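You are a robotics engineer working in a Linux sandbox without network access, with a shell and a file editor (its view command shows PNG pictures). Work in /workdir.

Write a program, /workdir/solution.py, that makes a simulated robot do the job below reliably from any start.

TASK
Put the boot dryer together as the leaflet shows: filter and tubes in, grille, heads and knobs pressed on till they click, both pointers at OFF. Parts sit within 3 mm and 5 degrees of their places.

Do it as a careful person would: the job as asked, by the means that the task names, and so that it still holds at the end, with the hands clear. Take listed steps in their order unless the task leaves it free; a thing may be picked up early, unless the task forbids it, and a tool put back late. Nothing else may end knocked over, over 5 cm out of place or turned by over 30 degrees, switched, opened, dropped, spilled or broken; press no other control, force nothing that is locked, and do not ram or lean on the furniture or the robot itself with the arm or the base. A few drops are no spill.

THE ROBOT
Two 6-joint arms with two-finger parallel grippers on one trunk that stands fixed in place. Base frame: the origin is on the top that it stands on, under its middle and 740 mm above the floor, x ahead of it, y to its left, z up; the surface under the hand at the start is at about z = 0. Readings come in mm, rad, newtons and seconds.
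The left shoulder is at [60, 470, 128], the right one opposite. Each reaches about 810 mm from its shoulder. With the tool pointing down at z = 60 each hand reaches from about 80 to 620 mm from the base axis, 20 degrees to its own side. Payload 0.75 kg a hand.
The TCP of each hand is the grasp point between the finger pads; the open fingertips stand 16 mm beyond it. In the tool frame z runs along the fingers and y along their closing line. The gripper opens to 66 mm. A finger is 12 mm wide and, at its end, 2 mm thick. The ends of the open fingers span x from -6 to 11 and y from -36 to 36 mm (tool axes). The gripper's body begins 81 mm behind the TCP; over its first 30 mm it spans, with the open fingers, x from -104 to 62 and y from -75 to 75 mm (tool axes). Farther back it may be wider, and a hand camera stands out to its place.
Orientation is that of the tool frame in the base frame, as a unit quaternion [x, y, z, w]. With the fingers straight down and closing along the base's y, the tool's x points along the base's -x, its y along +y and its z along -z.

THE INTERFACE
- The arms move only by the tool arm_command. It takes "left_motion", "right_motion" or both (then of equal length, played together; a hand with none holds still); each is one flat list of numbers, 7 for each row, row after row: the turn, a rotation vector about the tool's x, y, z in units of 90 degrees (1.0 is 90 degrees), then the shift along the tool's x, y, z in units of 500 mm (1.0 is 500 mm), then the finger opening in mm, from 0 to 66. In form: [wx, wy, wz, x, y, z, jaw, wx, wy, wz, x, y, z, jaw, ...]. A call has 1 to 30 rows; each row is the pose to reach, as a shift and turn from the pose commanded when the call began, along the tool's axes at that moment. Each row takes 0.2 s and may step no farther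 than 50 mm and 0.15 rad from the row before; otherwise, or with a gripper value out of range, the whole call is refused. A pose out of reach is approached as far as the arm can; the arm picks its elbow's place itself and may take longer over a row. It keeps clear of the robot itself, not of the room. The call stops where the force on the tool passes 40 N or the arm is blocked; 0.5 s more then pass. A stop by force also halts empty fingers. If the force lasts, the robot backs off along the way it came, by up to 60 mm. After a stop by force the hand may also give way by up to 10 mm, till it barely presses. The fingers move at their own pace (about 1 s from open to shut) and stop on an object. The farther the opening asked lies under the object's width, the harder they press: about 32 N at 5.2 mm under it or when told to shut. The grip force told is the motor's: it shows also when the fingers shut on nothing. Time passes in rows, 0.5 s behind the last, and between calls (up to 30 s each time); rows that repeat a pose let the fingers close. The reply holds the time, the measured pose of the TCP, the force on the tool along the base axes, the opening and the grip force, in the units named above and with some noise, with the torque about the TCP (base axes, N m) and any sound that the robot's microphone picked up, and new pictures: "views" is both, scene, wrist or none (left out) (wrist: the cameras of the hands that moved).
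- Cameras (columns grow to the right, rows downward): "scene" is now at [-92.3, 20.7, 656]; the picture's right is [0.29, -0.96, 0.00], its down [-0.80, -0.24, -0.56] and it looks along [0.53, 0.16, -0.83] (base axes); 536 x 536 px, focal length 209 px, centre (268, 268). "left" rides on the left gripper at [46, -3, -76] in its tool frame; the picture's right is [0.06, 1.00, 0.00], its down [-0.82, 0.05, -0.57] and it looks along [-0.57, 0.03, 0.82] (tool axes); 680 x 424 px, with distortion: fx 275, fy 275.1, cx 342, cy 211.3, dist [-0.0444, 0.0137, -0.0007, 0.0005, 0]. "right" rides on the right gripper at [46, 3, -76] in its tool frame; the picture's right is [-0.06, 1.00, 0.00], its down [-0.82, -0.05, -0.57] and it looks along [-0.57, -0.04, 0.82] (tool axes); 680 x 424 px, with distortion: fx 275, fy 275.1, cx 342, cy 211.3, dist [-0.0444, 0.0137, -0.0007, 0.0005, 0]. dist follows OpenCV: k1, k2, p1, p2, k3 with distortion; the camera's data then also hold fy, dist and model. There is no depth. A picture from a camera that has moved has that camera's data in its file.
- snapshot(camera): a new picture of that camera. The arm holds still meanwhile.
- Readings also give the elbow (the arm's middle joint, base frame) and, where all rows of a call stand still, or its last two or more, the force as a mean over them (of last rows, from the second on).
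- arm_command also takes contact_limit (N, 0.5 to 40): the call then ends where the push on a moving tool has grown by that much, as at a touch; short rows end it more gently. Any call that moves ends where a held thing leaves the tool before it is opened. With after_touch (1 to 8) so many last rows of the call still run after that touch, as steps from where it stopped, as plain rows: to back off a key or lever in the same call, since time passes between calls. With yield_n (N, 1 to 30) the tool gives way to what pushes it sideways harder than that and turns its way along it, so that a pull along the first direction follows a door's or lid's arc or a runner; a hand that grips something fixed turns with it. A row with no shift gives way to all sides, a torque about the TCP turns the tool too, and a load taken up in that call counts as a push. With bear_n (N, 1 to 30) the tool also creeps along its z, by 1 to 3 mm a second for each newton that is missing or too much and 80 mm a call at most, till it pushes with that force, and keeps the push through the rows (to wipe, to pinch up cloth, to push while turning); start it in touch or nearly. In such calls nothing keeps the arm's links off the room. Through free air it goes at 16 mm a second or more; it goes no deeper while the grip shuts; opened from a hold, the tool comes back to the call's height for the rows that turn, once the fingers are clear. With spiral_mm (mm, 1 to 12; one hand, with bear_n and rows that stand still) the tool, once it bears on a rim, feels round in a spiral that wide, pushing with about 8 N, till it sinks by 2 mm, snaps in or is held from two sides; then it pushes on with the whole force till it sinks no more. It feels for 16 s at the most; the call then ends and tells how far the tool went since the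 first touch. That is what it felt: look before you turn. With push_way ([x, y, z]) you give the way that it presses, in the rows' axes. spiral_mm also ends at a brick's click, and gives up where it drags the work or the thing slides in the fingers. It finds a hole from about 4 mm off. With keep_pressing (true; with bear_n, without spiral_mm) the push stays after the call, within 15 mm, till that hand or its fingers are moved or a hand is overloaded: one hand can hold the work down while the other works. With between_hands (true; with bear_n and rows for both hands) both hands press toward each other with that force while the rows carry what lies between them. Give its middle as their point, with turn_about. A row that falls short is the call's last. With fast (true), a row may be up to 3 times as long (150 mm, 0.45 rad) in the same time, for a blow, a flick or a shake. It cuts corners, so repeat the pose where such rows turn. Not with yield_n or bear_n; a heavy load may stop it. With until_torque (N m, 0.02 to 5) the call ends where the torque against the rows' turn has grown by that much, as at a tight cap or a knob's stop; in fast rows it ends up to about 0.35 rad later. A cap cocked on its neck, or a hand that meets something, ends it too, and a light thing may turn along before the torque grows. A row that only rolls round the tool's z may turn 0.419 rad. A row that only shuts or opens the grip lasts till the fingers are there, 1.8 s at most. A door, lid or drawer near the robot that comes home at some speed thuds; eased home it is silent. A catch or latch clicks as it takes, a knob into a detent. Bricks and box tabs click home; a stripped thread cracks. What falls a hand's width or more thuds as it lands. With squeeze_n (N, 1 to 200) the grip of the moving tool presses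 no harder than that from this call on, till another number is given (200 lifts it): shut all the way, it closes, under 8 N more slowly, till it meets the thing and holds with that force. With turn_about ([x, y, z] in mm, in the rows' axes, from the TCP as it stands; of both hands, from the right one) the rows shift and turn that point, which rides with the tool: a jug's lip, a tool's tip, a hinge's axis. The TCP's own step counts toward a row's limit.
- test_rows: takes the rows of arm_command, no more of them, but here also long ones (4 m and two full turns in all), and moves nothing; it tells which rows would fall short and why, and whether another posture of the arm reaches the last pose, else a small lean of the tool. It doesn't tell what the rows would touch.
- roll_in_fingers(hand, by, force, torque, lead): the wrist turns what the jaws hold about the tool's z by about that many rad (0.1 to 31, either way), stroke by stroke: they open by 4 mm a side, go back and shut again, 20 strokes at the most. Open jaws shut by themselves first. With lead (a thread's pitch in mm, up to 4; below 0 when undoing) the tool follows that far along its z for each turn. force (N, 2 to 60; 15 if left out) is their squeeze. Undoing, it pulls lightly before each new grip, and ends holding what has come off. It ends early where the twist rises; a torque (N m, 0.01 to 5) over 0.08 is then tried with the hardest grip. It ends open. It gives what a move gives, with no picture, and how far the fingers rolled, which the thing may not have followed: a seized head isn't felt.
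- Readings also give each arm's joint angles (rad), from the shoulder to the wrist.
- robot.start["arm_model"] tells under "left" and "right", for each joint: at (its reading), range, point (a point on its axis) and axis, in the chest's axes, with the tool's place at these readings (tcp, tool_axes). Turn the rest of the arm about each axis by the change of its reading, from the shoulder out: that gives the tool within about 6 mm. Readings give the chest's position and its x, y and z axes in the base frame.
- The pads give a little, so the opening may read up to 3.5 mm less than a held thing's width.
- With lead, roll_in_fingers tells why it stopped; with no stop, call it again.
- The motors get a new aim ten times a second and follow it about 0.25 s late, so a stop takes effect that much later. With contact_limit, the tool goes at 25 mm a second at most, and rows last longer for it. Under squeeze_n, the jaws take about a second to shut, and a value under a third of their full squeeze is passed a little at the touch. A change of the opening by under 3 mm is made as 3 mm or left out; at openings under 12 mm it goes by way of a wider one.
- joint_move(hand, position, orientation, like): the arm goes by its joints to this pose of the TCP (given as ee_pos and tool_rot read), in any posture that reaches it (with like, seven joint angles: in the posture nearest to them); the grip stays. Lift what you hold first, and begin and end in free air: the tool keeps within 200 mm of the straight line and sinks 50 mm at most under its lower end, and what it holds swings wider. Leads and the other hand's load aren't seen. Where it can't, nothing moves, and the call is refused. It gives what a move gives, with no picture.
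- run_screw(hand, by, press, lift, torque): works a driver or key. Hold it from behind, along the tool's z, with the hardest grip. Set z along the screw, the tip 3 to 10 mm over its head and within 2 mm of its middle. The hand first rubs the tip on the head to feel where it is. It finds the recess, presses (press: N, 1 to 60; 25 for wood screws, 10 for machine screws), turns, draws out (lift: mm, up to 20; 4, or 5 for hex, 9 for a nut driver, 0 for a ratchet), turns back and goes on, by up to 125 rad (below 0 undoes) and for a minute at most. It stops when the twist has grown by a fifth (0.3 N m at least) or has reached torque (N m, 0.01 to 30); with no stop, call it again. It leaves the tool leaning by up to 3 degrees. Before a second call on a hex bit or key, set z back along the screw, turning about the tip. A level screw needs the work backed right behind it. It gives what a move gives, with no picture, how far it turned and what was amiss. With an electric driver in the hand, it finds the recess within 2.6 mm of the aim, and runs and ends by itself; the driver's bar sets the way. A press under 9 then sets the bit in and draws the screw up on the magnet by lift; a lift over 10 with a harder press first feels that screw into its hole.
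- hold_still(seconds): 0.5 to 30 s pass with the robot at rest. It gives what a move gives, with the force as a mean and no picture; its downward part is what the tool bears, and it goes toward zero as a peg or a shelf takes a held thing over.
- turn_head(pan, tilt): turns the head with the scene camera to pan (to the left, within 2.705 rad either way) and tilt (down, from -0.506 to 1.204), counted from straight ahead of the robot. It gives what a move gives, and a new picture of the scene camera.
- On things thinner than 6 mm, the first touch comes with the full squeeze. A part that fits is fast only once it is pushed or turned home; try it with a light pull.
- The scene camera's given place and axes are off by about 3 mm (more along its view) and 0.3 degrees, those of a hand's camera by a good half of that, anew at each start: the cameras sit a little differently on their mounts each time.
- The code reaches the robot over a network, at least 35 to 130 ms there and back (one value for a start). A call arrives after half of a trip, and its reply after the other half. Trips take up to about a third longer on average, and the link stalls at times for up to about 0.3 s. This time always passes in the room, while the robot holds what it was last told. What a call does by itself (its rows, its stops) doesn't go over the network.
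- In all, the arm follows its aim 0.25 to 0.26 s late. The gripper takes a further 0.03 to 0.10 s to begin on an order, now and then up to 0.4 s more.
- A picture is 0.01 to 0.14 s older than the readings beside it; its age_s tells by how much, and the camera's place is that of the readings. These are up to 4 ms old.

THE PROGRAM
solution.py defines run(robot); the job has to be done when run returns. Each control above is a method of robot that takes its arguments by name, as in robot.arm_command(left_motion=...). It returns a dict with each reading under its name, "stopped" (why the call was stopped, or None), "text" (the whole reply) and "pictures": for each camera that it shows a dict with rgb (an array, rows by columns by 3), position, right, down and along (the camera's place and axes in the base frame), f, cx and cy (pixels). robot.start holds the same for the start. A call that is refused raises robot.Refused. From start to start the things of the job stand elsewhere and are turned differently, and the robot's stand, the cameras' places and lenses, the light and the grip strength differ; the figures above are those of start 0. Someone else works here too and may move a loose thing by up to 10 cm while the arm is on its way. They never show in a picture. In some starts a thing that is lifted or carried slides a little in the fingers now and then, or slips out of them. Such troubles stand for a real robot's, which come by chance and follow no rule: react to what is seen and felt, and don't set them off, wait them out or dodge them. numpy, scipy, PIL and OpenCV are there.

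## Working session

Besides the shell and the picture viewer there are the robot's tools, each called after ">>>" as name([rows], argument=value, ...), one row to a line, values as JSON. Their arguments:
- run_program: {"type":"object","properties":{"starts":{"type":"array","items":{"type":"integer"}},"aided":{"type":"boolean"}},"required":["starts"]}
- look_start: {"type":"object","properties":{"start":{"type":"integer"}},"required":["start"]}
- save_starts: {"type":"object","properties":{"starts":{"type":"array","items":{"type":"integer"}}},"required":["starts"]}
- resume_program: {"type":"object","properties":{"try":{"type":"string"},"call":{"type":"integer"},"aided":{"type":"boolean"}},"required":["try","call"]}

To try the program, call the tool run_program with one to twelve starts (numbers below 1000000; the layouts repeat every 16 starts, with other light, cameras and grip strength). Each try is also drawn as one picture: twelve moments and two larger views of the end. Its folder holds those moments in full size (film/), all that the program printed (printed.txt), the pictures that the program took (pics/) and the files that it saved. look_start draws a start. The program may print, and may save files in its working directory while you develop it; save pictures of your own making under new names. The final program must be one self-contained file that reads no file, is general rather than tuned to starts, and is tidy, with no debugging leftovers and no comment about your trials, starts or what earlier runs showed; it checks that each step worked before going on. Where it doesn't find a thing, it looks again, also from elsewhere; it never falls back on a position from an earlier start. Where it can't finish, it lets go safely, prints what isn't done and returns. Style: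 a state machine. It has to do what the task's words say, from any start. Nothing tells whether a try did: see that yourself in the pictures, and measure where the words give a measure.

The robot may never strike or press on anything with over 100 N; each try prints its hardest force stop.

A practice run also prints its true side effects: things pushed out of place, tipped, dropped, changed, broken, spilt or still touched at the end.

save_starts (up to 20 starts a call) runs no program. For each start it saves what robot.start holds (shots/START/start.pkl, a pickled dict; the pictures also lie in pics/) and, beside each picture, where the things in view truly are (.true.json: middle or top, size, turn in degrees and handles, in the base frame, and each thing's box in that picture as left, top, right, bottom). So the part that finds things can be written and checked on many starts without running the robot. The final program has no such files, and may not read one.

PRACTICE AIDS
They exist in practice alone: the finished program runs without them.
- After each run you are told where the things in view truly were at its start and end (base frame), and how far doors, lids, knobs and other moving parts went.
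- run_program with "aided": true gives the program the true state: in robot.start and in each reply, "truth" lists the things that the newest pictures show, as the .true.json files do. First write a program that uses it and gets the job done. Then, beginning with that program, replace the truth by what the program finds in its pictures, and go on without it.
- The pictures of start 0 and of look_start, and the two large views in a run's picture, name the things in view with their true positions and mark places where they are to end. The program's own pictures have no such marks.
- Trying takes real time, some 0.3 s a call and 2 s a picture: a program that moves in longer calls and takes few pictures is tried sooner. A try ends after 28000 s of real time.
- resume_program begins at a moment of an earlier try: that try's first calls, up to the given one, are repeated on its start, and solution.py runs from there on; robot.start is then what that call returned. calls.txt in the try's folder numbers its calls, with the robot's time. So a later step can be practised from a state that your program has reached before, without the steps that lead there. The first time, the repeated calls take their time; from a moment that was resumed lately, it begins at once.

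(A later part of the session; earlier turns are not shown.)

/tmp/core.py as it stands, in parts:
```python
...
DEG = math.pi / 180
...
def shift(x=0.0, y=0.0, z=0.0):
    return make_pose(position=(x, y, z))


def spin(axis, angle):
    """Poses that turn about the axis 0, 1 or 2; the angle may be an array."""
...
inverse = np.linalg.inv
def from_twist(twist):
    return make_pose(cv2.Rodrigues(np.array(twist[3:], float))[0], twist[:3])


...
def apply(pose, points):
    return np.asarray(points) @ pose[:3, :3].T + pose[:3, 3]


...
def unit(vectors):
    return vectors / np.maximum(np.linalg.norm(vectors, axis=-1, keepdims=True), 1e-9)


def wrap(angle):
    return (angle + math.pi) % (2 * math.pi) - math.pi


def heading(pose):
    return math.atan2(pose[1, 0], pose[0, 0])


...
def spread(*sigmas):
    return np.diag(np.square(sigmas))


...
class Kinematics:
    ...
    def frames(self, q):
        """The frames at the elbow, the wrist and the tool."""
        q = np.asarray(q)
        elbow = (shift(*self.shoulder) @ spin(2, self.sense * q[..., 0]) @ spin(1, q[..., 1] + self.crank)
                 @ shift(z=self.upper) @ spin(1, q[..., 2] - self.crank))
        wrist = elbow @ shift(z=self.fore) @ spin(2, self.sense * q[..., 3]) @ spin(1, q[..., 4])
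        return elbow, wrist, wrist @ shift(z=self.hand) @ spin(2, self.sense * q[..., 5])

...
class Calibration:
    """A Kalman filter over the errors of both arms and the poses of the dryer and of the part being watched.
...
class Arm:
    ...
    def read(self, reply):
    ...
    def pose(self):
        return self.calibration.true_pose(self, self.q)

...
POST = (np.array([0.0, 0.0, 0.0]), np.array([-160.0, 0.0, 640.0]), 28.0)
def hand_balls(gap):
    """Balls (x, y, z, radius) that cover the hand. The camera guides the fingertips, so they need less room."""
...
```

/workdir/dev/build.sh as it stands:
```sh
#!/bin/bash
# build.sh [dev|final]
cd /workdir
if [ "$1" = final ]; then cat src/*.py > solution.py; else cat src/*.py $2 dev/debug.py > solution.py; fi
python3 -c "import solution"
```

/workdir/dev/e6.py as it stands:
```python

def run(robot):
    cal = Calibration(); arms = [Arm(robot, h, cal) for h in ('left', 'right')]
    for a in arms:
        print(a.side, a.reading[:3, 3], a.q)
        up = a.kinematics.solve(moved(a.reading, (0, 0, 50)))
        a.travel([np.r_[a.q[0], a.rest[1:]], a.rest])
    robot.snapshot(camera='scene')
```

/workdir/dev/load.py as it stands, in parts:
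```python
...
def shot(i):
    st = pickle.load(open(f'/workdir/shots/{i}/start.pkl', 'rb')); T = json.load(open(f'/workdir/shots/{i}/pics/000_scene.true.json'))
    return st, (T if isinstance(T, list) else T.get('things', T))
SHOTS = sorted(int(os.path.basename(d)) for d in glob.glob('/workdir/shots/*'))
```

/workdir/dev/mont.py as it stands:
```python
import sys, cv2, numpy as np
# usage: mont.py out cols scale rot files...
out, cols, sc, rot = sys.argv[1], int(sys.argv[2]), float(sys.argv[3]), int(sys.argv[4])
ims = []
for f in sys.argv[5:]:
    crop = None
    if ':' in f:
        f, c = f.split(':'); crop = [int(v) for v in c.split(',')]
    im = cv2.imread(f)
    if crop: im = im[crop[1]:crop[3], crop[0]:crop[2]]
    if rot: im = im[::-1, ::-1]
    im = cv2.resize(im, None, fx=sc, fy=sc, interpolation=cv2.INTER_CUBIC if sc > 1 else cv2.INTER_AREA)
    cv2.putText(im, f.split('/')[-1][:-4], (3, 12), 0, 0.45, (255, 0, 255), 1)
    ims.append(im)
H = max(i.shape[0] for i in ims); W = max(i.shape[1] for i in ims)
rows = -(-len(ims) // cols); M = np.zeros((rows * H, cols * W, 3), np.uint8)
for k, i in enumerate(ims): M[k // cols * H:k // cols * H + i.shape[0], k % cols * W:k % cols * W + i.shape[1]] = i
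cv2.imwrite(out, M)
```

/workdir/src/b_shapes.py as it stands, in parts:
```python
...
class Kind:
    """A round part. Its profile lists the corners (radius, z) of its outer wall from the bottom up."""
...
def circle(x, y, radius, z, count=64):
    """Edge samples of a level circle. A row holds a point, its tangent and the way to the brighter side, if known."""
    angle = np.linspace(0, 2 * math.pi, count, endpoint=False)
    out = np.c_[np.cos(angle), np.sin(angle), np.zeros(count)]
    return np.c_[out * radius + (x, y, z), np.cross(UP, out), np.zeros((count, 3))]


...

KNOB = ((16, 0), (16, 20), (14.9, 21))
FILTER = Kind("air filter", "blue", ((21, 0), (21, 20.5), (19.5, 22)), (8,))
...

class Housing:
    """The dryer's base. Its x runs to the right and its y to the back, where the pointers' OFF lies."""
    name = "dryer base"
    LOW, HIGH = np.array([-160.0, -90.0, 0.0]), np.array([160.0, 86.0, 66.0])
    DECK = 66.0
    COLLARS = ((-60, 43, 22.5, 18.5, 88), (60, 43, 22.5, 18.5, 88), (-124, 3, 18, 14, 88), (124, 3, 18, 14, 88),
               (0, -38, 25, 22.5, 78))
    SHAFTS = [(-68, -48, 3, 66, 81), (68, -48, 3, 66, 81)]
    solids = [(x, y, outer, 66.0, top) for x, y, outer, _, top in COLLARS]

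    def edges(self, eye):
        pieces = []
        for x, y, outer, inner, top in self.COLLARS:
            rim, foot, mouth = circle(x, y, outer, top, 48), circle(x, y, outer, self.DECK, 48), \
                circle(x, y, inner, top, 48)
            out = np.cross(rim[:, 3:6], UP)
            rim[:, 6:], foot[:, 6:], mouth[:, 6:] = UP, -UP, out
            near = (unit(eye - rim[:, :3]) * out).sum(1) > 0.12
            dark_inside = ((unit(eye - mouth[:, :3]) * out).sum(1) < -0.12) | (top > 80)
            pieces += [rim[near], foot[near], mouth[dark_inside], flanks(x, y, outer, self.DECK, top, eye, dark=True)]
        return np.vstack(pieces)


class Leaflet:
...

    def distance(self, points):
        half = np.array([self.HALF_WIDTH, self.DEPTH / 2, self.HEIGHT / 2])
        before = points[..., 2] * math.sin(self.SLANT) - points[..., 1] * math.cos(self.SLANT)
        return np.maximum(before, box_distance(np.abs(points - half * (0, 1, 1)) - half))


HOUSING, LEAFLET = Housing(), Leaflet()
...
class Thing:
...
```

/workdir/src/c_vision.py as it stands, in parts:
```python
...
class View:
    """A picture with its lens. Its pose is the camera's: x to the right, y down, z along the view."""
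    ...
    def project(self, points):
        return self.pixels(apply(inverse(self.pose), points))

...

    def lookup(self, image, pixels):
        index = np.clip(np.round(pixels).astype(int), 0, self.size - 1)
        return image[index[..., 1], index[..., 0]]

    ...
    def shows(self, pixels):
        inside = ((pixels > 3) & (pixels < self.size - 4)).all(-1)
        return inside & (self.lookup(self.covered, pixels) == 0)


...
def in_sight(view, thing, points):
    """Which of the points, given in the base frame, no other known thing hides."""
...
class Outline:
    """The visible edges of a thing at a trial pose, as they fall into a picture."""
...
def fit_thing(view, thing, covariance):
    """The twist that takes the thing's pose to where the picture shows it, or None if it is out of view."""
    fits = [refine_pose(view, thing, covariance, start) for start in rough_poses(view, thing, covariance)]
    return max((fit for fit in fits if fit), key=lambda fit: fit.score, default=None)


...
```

```bash
cd /workdir && python3 - <<'E'
import re
p='src/b_shapes.py'; s=open(p).read()
old=s[s.index('KNOB = ((16'):s.index('class Housing')]
new='''KNOB = ((16, 0), (16, 19.3), (14.8, 20.5))
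FILTER = Kind("air filter", "blue", ((21, 0), (21, 20.5), (19.6, 22)), (8,))
GRILLE = Kind("filter grille", "black", ((29, 0), (29, 27)), (7,), clicks=True)
HEAT_KNOB = Kind("heat knob", "red", KNOB, (5,), clicks=True, pointer=True)
TIMER_KNOB = Kind("timer knob", "white", KNOB, (5,), clicks=True, pointer=True)
GLOVE_TUBE = Kind("glove tube", "white",
                  ((12.8, 0), (12.8, 20.5), (15.5, 20.5), (15.5, 94.4), (11.5, 94.4), (11.5, 108.5), (10.3, 110)),
                  (50, 68), bore=9)
BOOT_TUBE = Kind("boot tube", "white",
                 ((17.3, 0), (17.3, 20.5), (20, 20.5), (20, 149.2), (16, 149.2), (16, 163.5), (14.8, 165)),
                 (100, 122), bore=13.6)
GLOVE_HEAD = Kind("glove head", "teal", ((21, 0), (21, 46)), (14,), clicks=True)
BOOT_HEAD = Kind("boot head", "orange", ((27, 0), (27, 50)), (16,), clicks=True)


'''
s=s.replace(old,new); open(p,'w').write(s)
p='src/c_vision.py'; s=open(p).read()
s=s.replace('''    def lookup(self''','''    def hull(self, points):
        """A mask of the pixels that the convex hull of the points fills."""
        local = apply(inverse(self.pose), points)
        mask = np.zeros_like(self.covered)
        if (local[:, 2] > 20).sum() > 2:
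            cv2.fillConvexPoly(mask, cv2.convexHull(np.round(self.pixels(local[local[:, 2] > 20])).astype(np.int32)), 1)
        return mask

    def lookup(self''')
open(p,'w').write(s)
E
cat > src/d_finding.py <<'E'
# ---------------------------------------------------------------- finding things

def ramp(values, start, end):
    return np.clip((values - start) / (end - start), 0, 1)


def grid(*axes):
    return np.stack(np.meshgrid(*axes, indexing="ij"), -1).reshape(-1, len(axes)).astype(float)


def placed(spots, heights=0.0):
    """Poses on the table for rows of (x, y, heading)."""
    poses = spin(2, spots[:, 2])
    poses[:, :2, 3], poses[:, 2, 3] = spots[:, :2], heights
    return poses


def resting(kind, lying):
    """A part's pose over the point that it rests on."""
    return shift(z=kind.radius) @ spin(1, math.pi / 2) @ shift(z=-kind.height / 2) if lying else np.eye(4)


def support(points, dryer):
    """The height of what lies under each point: the dryer's deck or the table."""
    own = apply(inverse(dryer.pose), points)[..., :2]
    return np.where(((own > HOUSING.LOW[:2]) & (own < HOUSING.HIGH[:2])).all(-1), HOUSING.DECK, 0.0)


class Finder:
    """Finds things in a picture by their outlines and by how their colours stand out from the table's."""

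    def __init__(self, view):
        self.view = view
        logs = np.log(view.rgb + 8)
        tones = np.stack([logs[..., 2] - logs[..., 0], logs[..., 1] - (logs[..., 0] + logs[..., 2]) / 2, logs[..., 1]], -1)
        table = grid(np.arange(-50, 560, 12), np.arange(-350, 500, 12), [0])
        pixels = view.project(table)
        pixels = pixels[view.shows(pixels) & in_sight(view, None, table)]
        tones -= np.median(view.lookup(tones, pixels) if len(pixels) else tones.reshape(-1, 3), 0)
        plain = (np.abs(tones) < (0.12, 0.04, 0.5)).all(-1).astype(np.float32)
        tones[..., 0] -= cv2.blur(tones[..., 0] * plain, (71, 71)) / (cv2.blur(plain, (71, 71)) + 0.02)
        cool, green, light = np.moveaxis(tones, -1, 0)
        neutral = ramp(cool, 0.02, 0.11) * ramp(cool, 0.7, 0.55) * ramp(green, 0.1, 0.05)
        self.tones = tones * np.float32((3, 3, 1))
        self.maps = {"white": neutral * ramp(light - cool, -0.75, -0.55),
                     "black": neutral * ramp(light, -0.3, -0.55),
                     "grey": neutral * ramp(cool, 0.22, 0.32) * ramp(light - cool, -0.2, -0.4),
                     "paper": neutral,
                     "blue": ramp(cool, 0.5, 0.7) * ramp(green, 0.14, 0.06),
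                     "teal": ramp(cool, 0.2, 0.4) * ramp(green, 0.06, 0.16),
                     "red": ramp(cool, -0.05, -0.2) * ramp(green, -0.12, -0.22),
                     "orange": ramp(cool, -0.08, -0.25) * ramp(green, -0.22, -0.12)}
        self.taken = {colour: view.covered.copy() for colour in self.maps}

    def claim(self, thing):
        """Takes a known thing's pixels out of the search for others that could be mistaken for it."""
        if thing.kind is LEAFLET:
            pieces, colours = [LEAFLET.sheet([-215, 215], [-5, 310])], self.maps
        else:
            pieces = [np.vstack([circle(x, y, radius + 1, z, 16)[:, :3] for z in heights])
                      for x, y, radius, *heights in thing.kind.solids]
            colours = ("black", "paper") if thing.kind is HOUSING else (thing.kind.colour,)
        if thing.kind is HOUSING:
            box = self.view.hull(apply(thing.pose, grid(*zip(HOUSING.LOW - 3, HOUSING.HIGH + 3))))
            self.taken["paper"] |= box
        for piece in pieces:
            mask = self.view.hull(apply(thing.pose, piece))
            for colour in colours:
                self.taken[colour] |= mask

    def share(self, colour, pixels, unknown):
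        """The mean likeness to a colour over each row of pixels; those that tell nothing count as unknown."""
        free = self.view.shows(pixels) & (self.view.lookup(self.taken[colour], pixels) == 0)
        return np.where(free, self.view.lookup(self.maps[colour], pixels), unknown)

    def contrast(self, first, second):
        step = np.linalg.norm(self.view.lookup(self.tones, first) - self.view.lookup(self.tones, second), axis=-1)
        return np.where(self.view.shows(first) & self.view.shows(second), step / (step + 0.25), 0.3)

    def darkness(self, spots, around):
        light = [self.view.lookup(self.tones[..., 2], pixels).mean(-1) for pixels in (spots, around)]
        return np.where(self.view.shows(spots).all(-1), ramp(light[1] - light[0], 0, 0.7), 0.3)

    def marks(self, poses, points):
        return self.view.project(np.einsum("nij,kj->nki", poses[:, :3, :3], points) + poses[:, None, :3, 3])

    def rate_dryer(self, poses):
        rim = np.vstack([grid(np.linspace(-140, 140, 7), [-90, 86]), grid([-160, 160], np.linspace(-70, 70, 4))])
        out = np.sign(rim) * (np.abs(rim) > (150, 80))
        deck = self.share("grey", self.marks(poses, np.c_[rim - 8 * out, np.full(len(rim), 66)]), 0.6)
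        beyond = np.minimum(*[self.share("grey", self.marks(poses, np.c_[rim + 8 * out, np.full(len(rim), z)]), 0.3)
                              for z in (0, 66)])
        plain = self.marks(poses, np.array([(x, y, 66) for x in (-110, 110) for y in (-70, 60)]))
        sockets = [self.darkness(self.marks(poses, circle(x, y, inner - 8, top - 4, 4)[:, :3]), plain)
                   for x, y, _, inner, top in HOUSING.COLLARS[:4]]
        return 0.7 * (deck.mean(1) - beyond.mean(1)) + 0.3 * np.mean(sockets, 0)

    def rate_leaflet(self, poses):
        inner, outer = ([LEAFLET.sheet([-210 - by, 210 + by], np.linspace(20, 290, 8)),
                         LEAFLET.sheet(np.linspace(-190, 190, 8), [-by, 306 + by])] for by in (-7, 7))
        inner, outer = self.marks(poses, np.vstack(inner)), self.marks(poses, np.vstack(outer))
        panel = self.darkness(self.marks(poses, LEAFLET.sheet([45, 105, 165], [50, 75])),
                              self.marks(poses, LEAFLET.sheet([-170, -20, 195], [50, 75])))
        facing = ((self.view.pose[:3, 3] - poses[:, :3, 3]) * poses[:, :3, 1]).sum(1) < 0
        return facing * (0.4 * self.share("paper", inner, 0.7).mean(1) - 0.2 * self.share("paper", outer, 0.4).mean(1)
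                         + 0.5 * self.contrast(inner, outer).mean(1) + 0.2 * panel)

    def rate_part(self, kind, poses):
        view, axis = self.view, poses[:, None, :3, 2]
        sight = view.pose[:3, 3] - (poses[:, None, :3, 3] + axis * kind.height / 2)
        margin = np.maximum(1.5 * np.linalg.norm(sight, axis=-1, keepdims=True) / view.focal[0], 2.0)
        sight = unit(sight)
        across = unit(np.cross(axis, sight) + 1e-6 * poses[:, None, :3, 0])
        along, steep = np.cross(sight, across), (axis * sight).sum(-1, keepdims=True)
        arc = np.linspace(0, math.pi, 7)[1:-1]
        sides = np.linspace(0.12, 0.88, 2 + int(kind.height // 20)) * kind.height
        angles = np.r_[arc, -arc, 0 * sides, 0 * sides + math.pi][:, None]
        heights = np.r_[0 * arc + kind.height, 0 * arc, sides, sides][:, None]
        radii = np.interp(heights, *np.array(kind.profile).T[::-1])
        middle = poses[:, None, :3, 3] + axis * heights
        rim = middle + radii * (np.cos(angles) * across + np.sin(angles) * np.abs(steep) * along)
        out = unit(np.cos(angles) * np.maximum(np.abs(steep), 0.3) * across + np.sin(angles) * along)
        inner, outer = view.project(rim - margin * out), view.project(rim + margin * out)
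        core = view.project(poses[:, None, :3, 3] + axis * sides[:, None])
        fill = self.share(kind.colour, np.concatenate([inner, core], 1), 0.5).mean(1)
        score = fill * (0.6 + 0.5 * self.contrast(inner, outer).mean(1)) - 0.4 * self.share(kind.colour, outer, 0.2).mean(1)
        if kind.bore:
            mouth = self.darkness(self.marks(poses, circle(0, 0, 2, kind.height, 3)[:, :3]), core)
            score += np.where(axis[:, 0, 2] > 0.5, 0.3 * (mouth - 0.7), 0)
        return score

    @staticmethod
    def climb(rate, spots, steps):
        """The best spot (x, y, heading) near the best of those given, and its rating."""
        spots = spots[np.argsort(-np.concatenate([rate(batch) for batch in np.array_split(spots, 1 + len(spots) // 4000)]))[:60]]
        nudges = np.unique(grid(*[(-step, 0, step) for step in steps]), axis=0)
        for scale in (0.6, 0.4, 0.25, 0.12):
            trials = spots[:, None] + nudges * scale
            ratings = rate(trials.reshape(-1, 3)).reshape(len(spots), -1)
            spots = trials[np.arange(len(spots)), ratings.argmax(1)]
        return spots[ratings.max(1).argmax()], ratings.max()

    def seeds(self, colour, step, middle, centre, reach):
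        """The places (x, y) within reach of the centre at which the given point above them shows the colour."""
        span = np.arange(-reach, reach + 1, step)
        places = grid(span, span)
        places = places[np.hypot(*places.T) <= reach] + centre
        pixels = self.view.project(middle(np.c_[places, np.zeros(len(places))]))
        return places[self.share(colour, pixels, 0) > 0.3]

    def find_fixture(self, kind, centre, reach, headings):
        """The pose of the dryer or the leaflet and its rating."""
        rate, colour, rise = (self.rate_dryer, "grey", 66) if kind is HOUSING else (self.rate_leaflet, None, 0)
        span = np.arange(-reach, reach + 1, 16)
        places = grid(span, span) + centre
        if colour:
            places = self.seeds(colour, 16, lambda points: points + (0, 0, rise), centre, reach)
        if not len(places):
            return None, 0.0
        spots = np.array([(*place, angle) for place in places for angle in headings])
        spot, rating = self.climb(lambda spots: rate(placed(spots)), spots, (16, 16, 6 * DEG))
        return placed(spot[None])[0], rating

    def find_part(self, kind, dryer, centre, reach):
        """The pose of the best match for a part that stands or lies within reach of the centre, and its rating."""
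        best = None, 0.0
        for lying in (False, True):
            def poses(spots):
                return placed(spots, support(spots * (1, 1, 0), dryer)) @ resting(kind, lying)

            places = self.seeds(kind.colour, 7, lambda spots: (poses(spots) @ (0, 0, kind.height / 2, 1))[:, :3], centre, reach)
            if len(places):
                spots = np.array([(*place, angle) for place in places for angle in np.arange(0, 180, 12 if lying else 180) * DEG])
                spot, rating = self.climb(lambda spots: self.rate_part(kind, poses(spots)), spots, (7, 7, lying * 12 * DEG))
                rating -= 0.06 * lying
                if rating > best[1]:
                    best = poses(spot[None])[0], rating
        return best


E
python3 - <<'E'
p='/workdir/src/b_shapes.py'; s=open(p).read()
s=s.replace('''    def distance(self, points):
        half''','''    def sheet(self, across, up):
        """Points of the sheet, by their distances from its middle line and from its lower edge."""
        return np.array([(x, way * math.sin(self.SLANT), way * math.cos(self.SLANT)) for x in across for way in up])

    def distance(self, points):
        half''')
open(p,'w').write(s)
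E
cat > dev/surveytest.py <<'E'
from load import *
import time
m=core()
KS=[m.BOOT_HEAD]*2+[m.GLOVE_HEAD]*2+[m.FILTER,m.HEAT_KNOB,m.GRILLE]+[m.BOOT_TUBE]*2+[m.GLOVE_TUBE]*2+[m.TIMER_KNOB]
CUBE=m.unit(m.grid(*[(-1,0,1)]*3))
def blob(b): b=np.array(b,float); return (b[:,None,:3]+b[:,None,3:]*CUBE).reshape(-1,3)
for i in [int(a) for a in sys.argv[1:]] or SHOTS:
    st,T=shot(i); v=m.View(st['pictures']['scene']); t0=time.time()
    cal=m.Calibration()
    class Rb: start=st
    for s in ('left','right'):
        a=m.Arm(Rb,s,cal); el,wr,to=a.kinematics.frames(a.q); sh=a.kinematics.shoulder
        hb=m.hand_balls(66); hb=np.c_[m.apply(to,hb[:,:3]),np.maximum(hb[:,3],4)+6]
        for g in ([(*sh,50),(*el[:3,3],55)],[(*el[:3,3],55),(*wr[:3,3],50)],hb[:10],hb[10:20],hb[20:]): v.covered|=v.hull(blob(g))
        v.covered|=v.hull(np.vstack([m.circle(*sh[:2],r,z)[:,:3] for r,z in ((120,0),(120,14),(85,120))])); v.covered|=v.hull(m.grid([-190,0],[sh[1]-75,sh[1]+75],[0,40]))
    v.covered|=v.hull(blob([(0,0,0,52)]+[(*(m.POST[1]*s),30) for s in np.linspace(0,.85,8)]))
    f=m.Finder(v); things=[]; line=''
    P,r=f.find_fixture(m.HOUSING,(300,0),420,np.arange(0,360,8)*m.DEG); d=m.Thing(m.HOUSING,P)
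    ft=m.fit_thing(v,d,m.spread(4,4,.1,.001,.001,.02)); d.pose=d.pose@m.from_twist(ft.twist); f.claim(d); things.append(d)
    o=T[0]; line+='%d dryer %.2f m%.2f %s %.1f |'%(i,r,ft.matched,(d.pose[:2,3]-o['centre'][:2]).round(),m.wrap(m.heading(d.pose)-o['yaw']*m.DEG)/m.DEG); t1=time.time()
    P,r=f.find_fixture(m.LEAFLET,d.pose[:2,3],330,np.arange(0,360,8)*m.DEG); l=m.Thing(m.LEAFLET,P); f.claim(l)
    o=[o for o in T if o['name']=='leaflet']; c=m.apply(P,(0,96.5,0))[:2]
    line+=' leaf %.2f %s %.0f |'%(r,(c-o[0]['centre'][:2]).round() if o else c,m.heading(P)/m.DEG-(o[0]['yaw'] if o else 0)); t2=time.time()
    for k in KS:
        P,r=f.find_part(k,d,(150,0),720)
        if P is None: line+=' NONE'; continue
        t=m.Thing(k,P); f.claim(t); things.append(t); c=m.apply(P,(0,0,k.height/2))
        e,o=min(((np.linalg.norm(c-o['centre']),j) for j,o in enumerate(T) if o['name']==k.name),default=(-1,0))
        bad=e>10 or (abs(P[2,2])<.5)!=(T[o]['tilt']>45)
        line+=' %.2f/%.0f%s'%(r,e,('!!'+k.name+('L' if abs(P[2,2])<.5 else 'U'))*int(bad))
    extra=[f.find_part(k,d,(150,0),720)[1] for k in (m.BOOT_HEAD,m.GLOVE_HEAD,m.FILTER,m.HEAT_KNOB,m.GRILLE,m.BOOT_TUBE,m.GLOVE_TUBE,m.TIMER_KNOB)]
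    print(line,'| next',np.array(extra),'t %.1f %.1f %.1f'%(t1-t0,t2-t1,time.time()-t2),flush=True)
    im=cv2.resize(v.rgb[...,::-1].astype(np.uint8)//(1+v.covered[...,None]),None,fx=2,fy=2)
    for t in things:
        for p in m.Outline(v,t,t.pose).pixels: cv2.circle(im,tuple(int(x) for x in p*2+1),0,(0,255,0),-1)
    cv2.polylines(im,[np.round(v.project(m.apply(l.pose,m.LEAFLET.sheet([-210,210],[0,306])))[[0,1,3,2]]*2).astype(np.int32)],True,(0,0,255))
    cv2.imwrite(f'/tmp/sv{i}.png',im)
E
cd dev && python3 surveytest.py 0 1 5 7 8 12 15
```

```text
0 dryer 0.80 m0.90 [9. 3.] -0.5 | leaf 0.66 [-76. -34.] -62 | 0.81/2 0.67/274!!boot headU 1.06/4 1.06/5 1.05/6 0.99/8 0.87/15!!filter grilleL 0.62/193!!boot tubeU 0.61/137!!boot tubeL 0.68/331!!glove tubeL 0.67/150!!glove tubeU 0.98/8 | next [0.65 0.   0.   0.12 0.57 0.56 0.61 0.78] t 0.5 3.0 6.7
1 dryer 0.87 m0.94 [2. 5.] -0.6 | leaf 0.80 [-101.  372.] -178 | 1.01/9 1.00/7 1.06/9 0.66/7 1.06/10 1.06/9 0.89/9 0.95/14!!boot tubeU 0.94/12!!boot tubeU 0.80/8 0.67/474!!glove tubeU 0.82/498!!timer knobU | next [0.48 0.   0.   0.06 0.59 0.6  0.61 0.7 ] t 0.9 2.8 7.1
5 dryer 0.96 m0.94 [7. 1.] -0.1 | leaf 0.68 [-183.   80.] -73 | 1.01/6 0.91/6 1.06/6 1.06/7 1.06/9 1.05/9 0.62/412!!filter grilleU 0.99/13!!boot tubeU 0.64/95!!boot tubeL 0.96/11!!glove tubeU 0.90/12!!glove tubeU 0.94/6 | next [0.49 0.29 0.38 0.11 0.53 0.48 0.62 0.66] t 0.6 2.5 4.8
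7 dryer 0.90 m0.91 [5. 0.] 0.5 | leaf 0.82 [-125.  347.] -179 | 1.04/2 1.00/2 1.06/3 1.06/4 1.05/7 0.99/7 0.89/9 0.87/11!!boot tubeU 0.84/7 0.97/7 0.83/9 0.99/5 | next [0.49 0.   0.   0.42 0.71 0.61 0.63 0.71] t 0.6 2.5 8.3
8 dryer 0.93 m0.94 [ 7. -2.] -0.3 | leaf 0.86 [633.3   99.48] -93 | 0.93/3 0.88/4 1.06/5 1.04/4 1.06/5 1.05/5 0.90/5 0.86/14!!boot tubeU 0.63/9 0.86/13!!glove tubeL 0.78/9 0.96/9 | next [0.53 0.   0.   0.36 0.49 0.57 0.67 0.73] t 0.5 2.4 6.4
12 dryer 0.95 m0.92 [-2.  2.] -0.3 | leaf 0.81 [-5.  4.] -1 | 0.97/5 0.86/3 1.06/9 1.05/7 1.06/6 1.05/8 0.91/18!!filter grilleL 0.98/8 0.94/9 0.94/7 0.71/60!!glove tubeL 1.00/8 | next [0.47 0.   0.   0.28 0.55 0.64 0.64 0.73] t 0.6 2.3 5.9
15 dryer 0.97 m0.90 [1. 2.] -0.1 | leaf 0.72 [3. 2.] -3 | 1.03/5 0.99/4 1.06/3 1.06/3 1.05/5 1.02/3 0.97/5 0.75/63!!boot tubeL 0.73/87!!boot tubeL 0.95/7 0.62/394!!glove tubeL 0.96/3 | next [0.5  0.2  0.23 0.   0.57 0.52 0.61 0.78] t 0.6 2.2 4.9
```

```bash
cd /workdir && python3 dev/mont.py /tmp/m.png 3 0.8 0 /tmp/sv0.png:150,100,950,850 /tmp/sv1.png:150,100,950,850 /tmp/sv5.png:150,100,950,850 /tmp/sv8.png:150,100,950,850 /tmp/sv12.png:150,100,950,850 /tmp/sv15.png:150,100,950,850
```

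```text
(no output)
```

View /tmp/m.png

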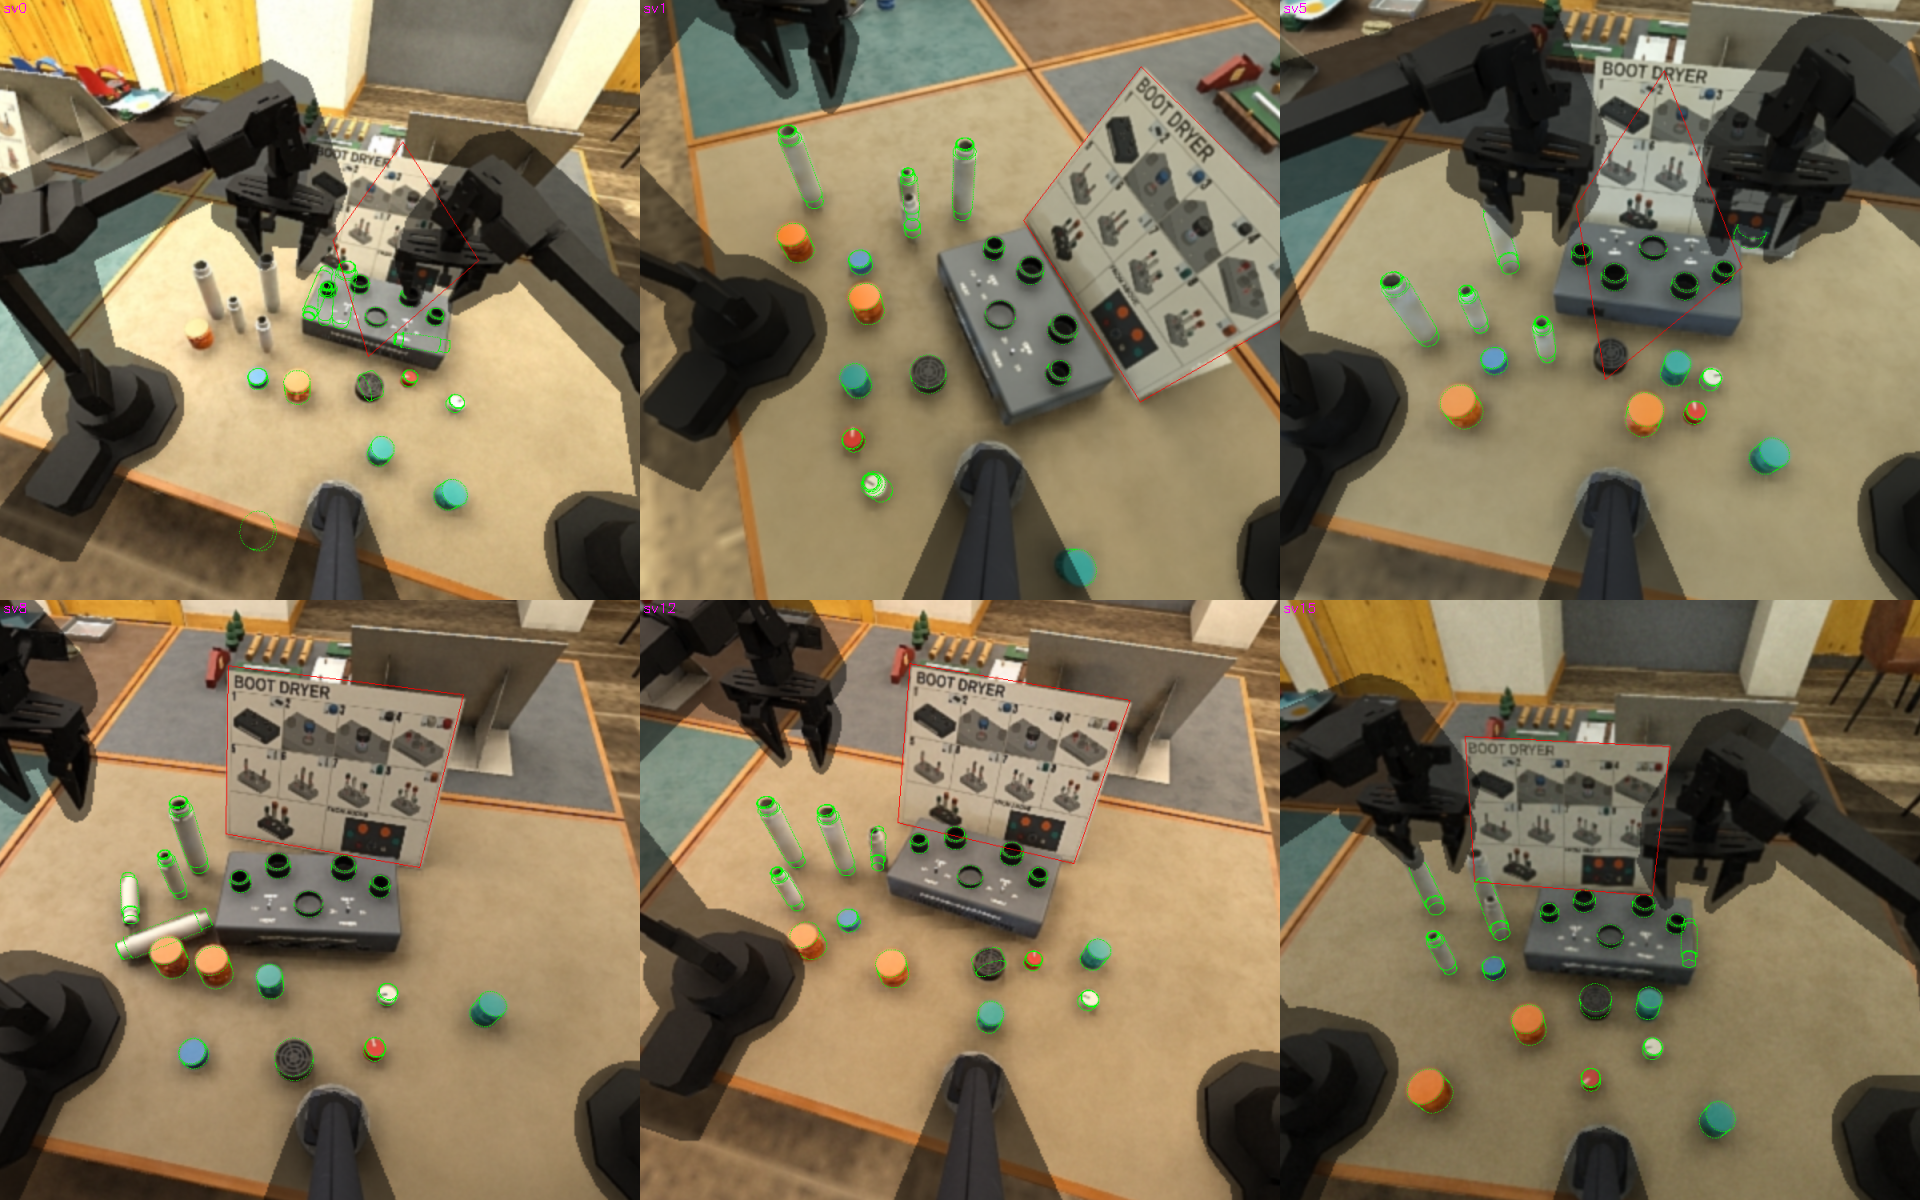

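```bash
cd /workdir && dev/build.sh dev dev/e6.py && python3 - <<'E'
import sys; sys.path.insert(0,'/workdir/dev')
from load import *
m=core()
st,T=shot(0); v=m.View(st['pictures']['scene']); f=m.Finder(v)
sl=np.s_[170:290,150:330]
g=lambda a: cv2.cvtColor(np.clip(a*255,0,255).astype(np.uint8),cv2.COLOR_GRAY2BGR)[sl]
cv2.imwrite('/tmp/m.png',cv2.resize(np.hstack([v.rgb[...,::-1].astype(np.uint8)[sl],g(f.tones[...,0]+.5),g(f.maps['white'])]),None,fx=3,fy=3))
E
```

```text
(no output)
```

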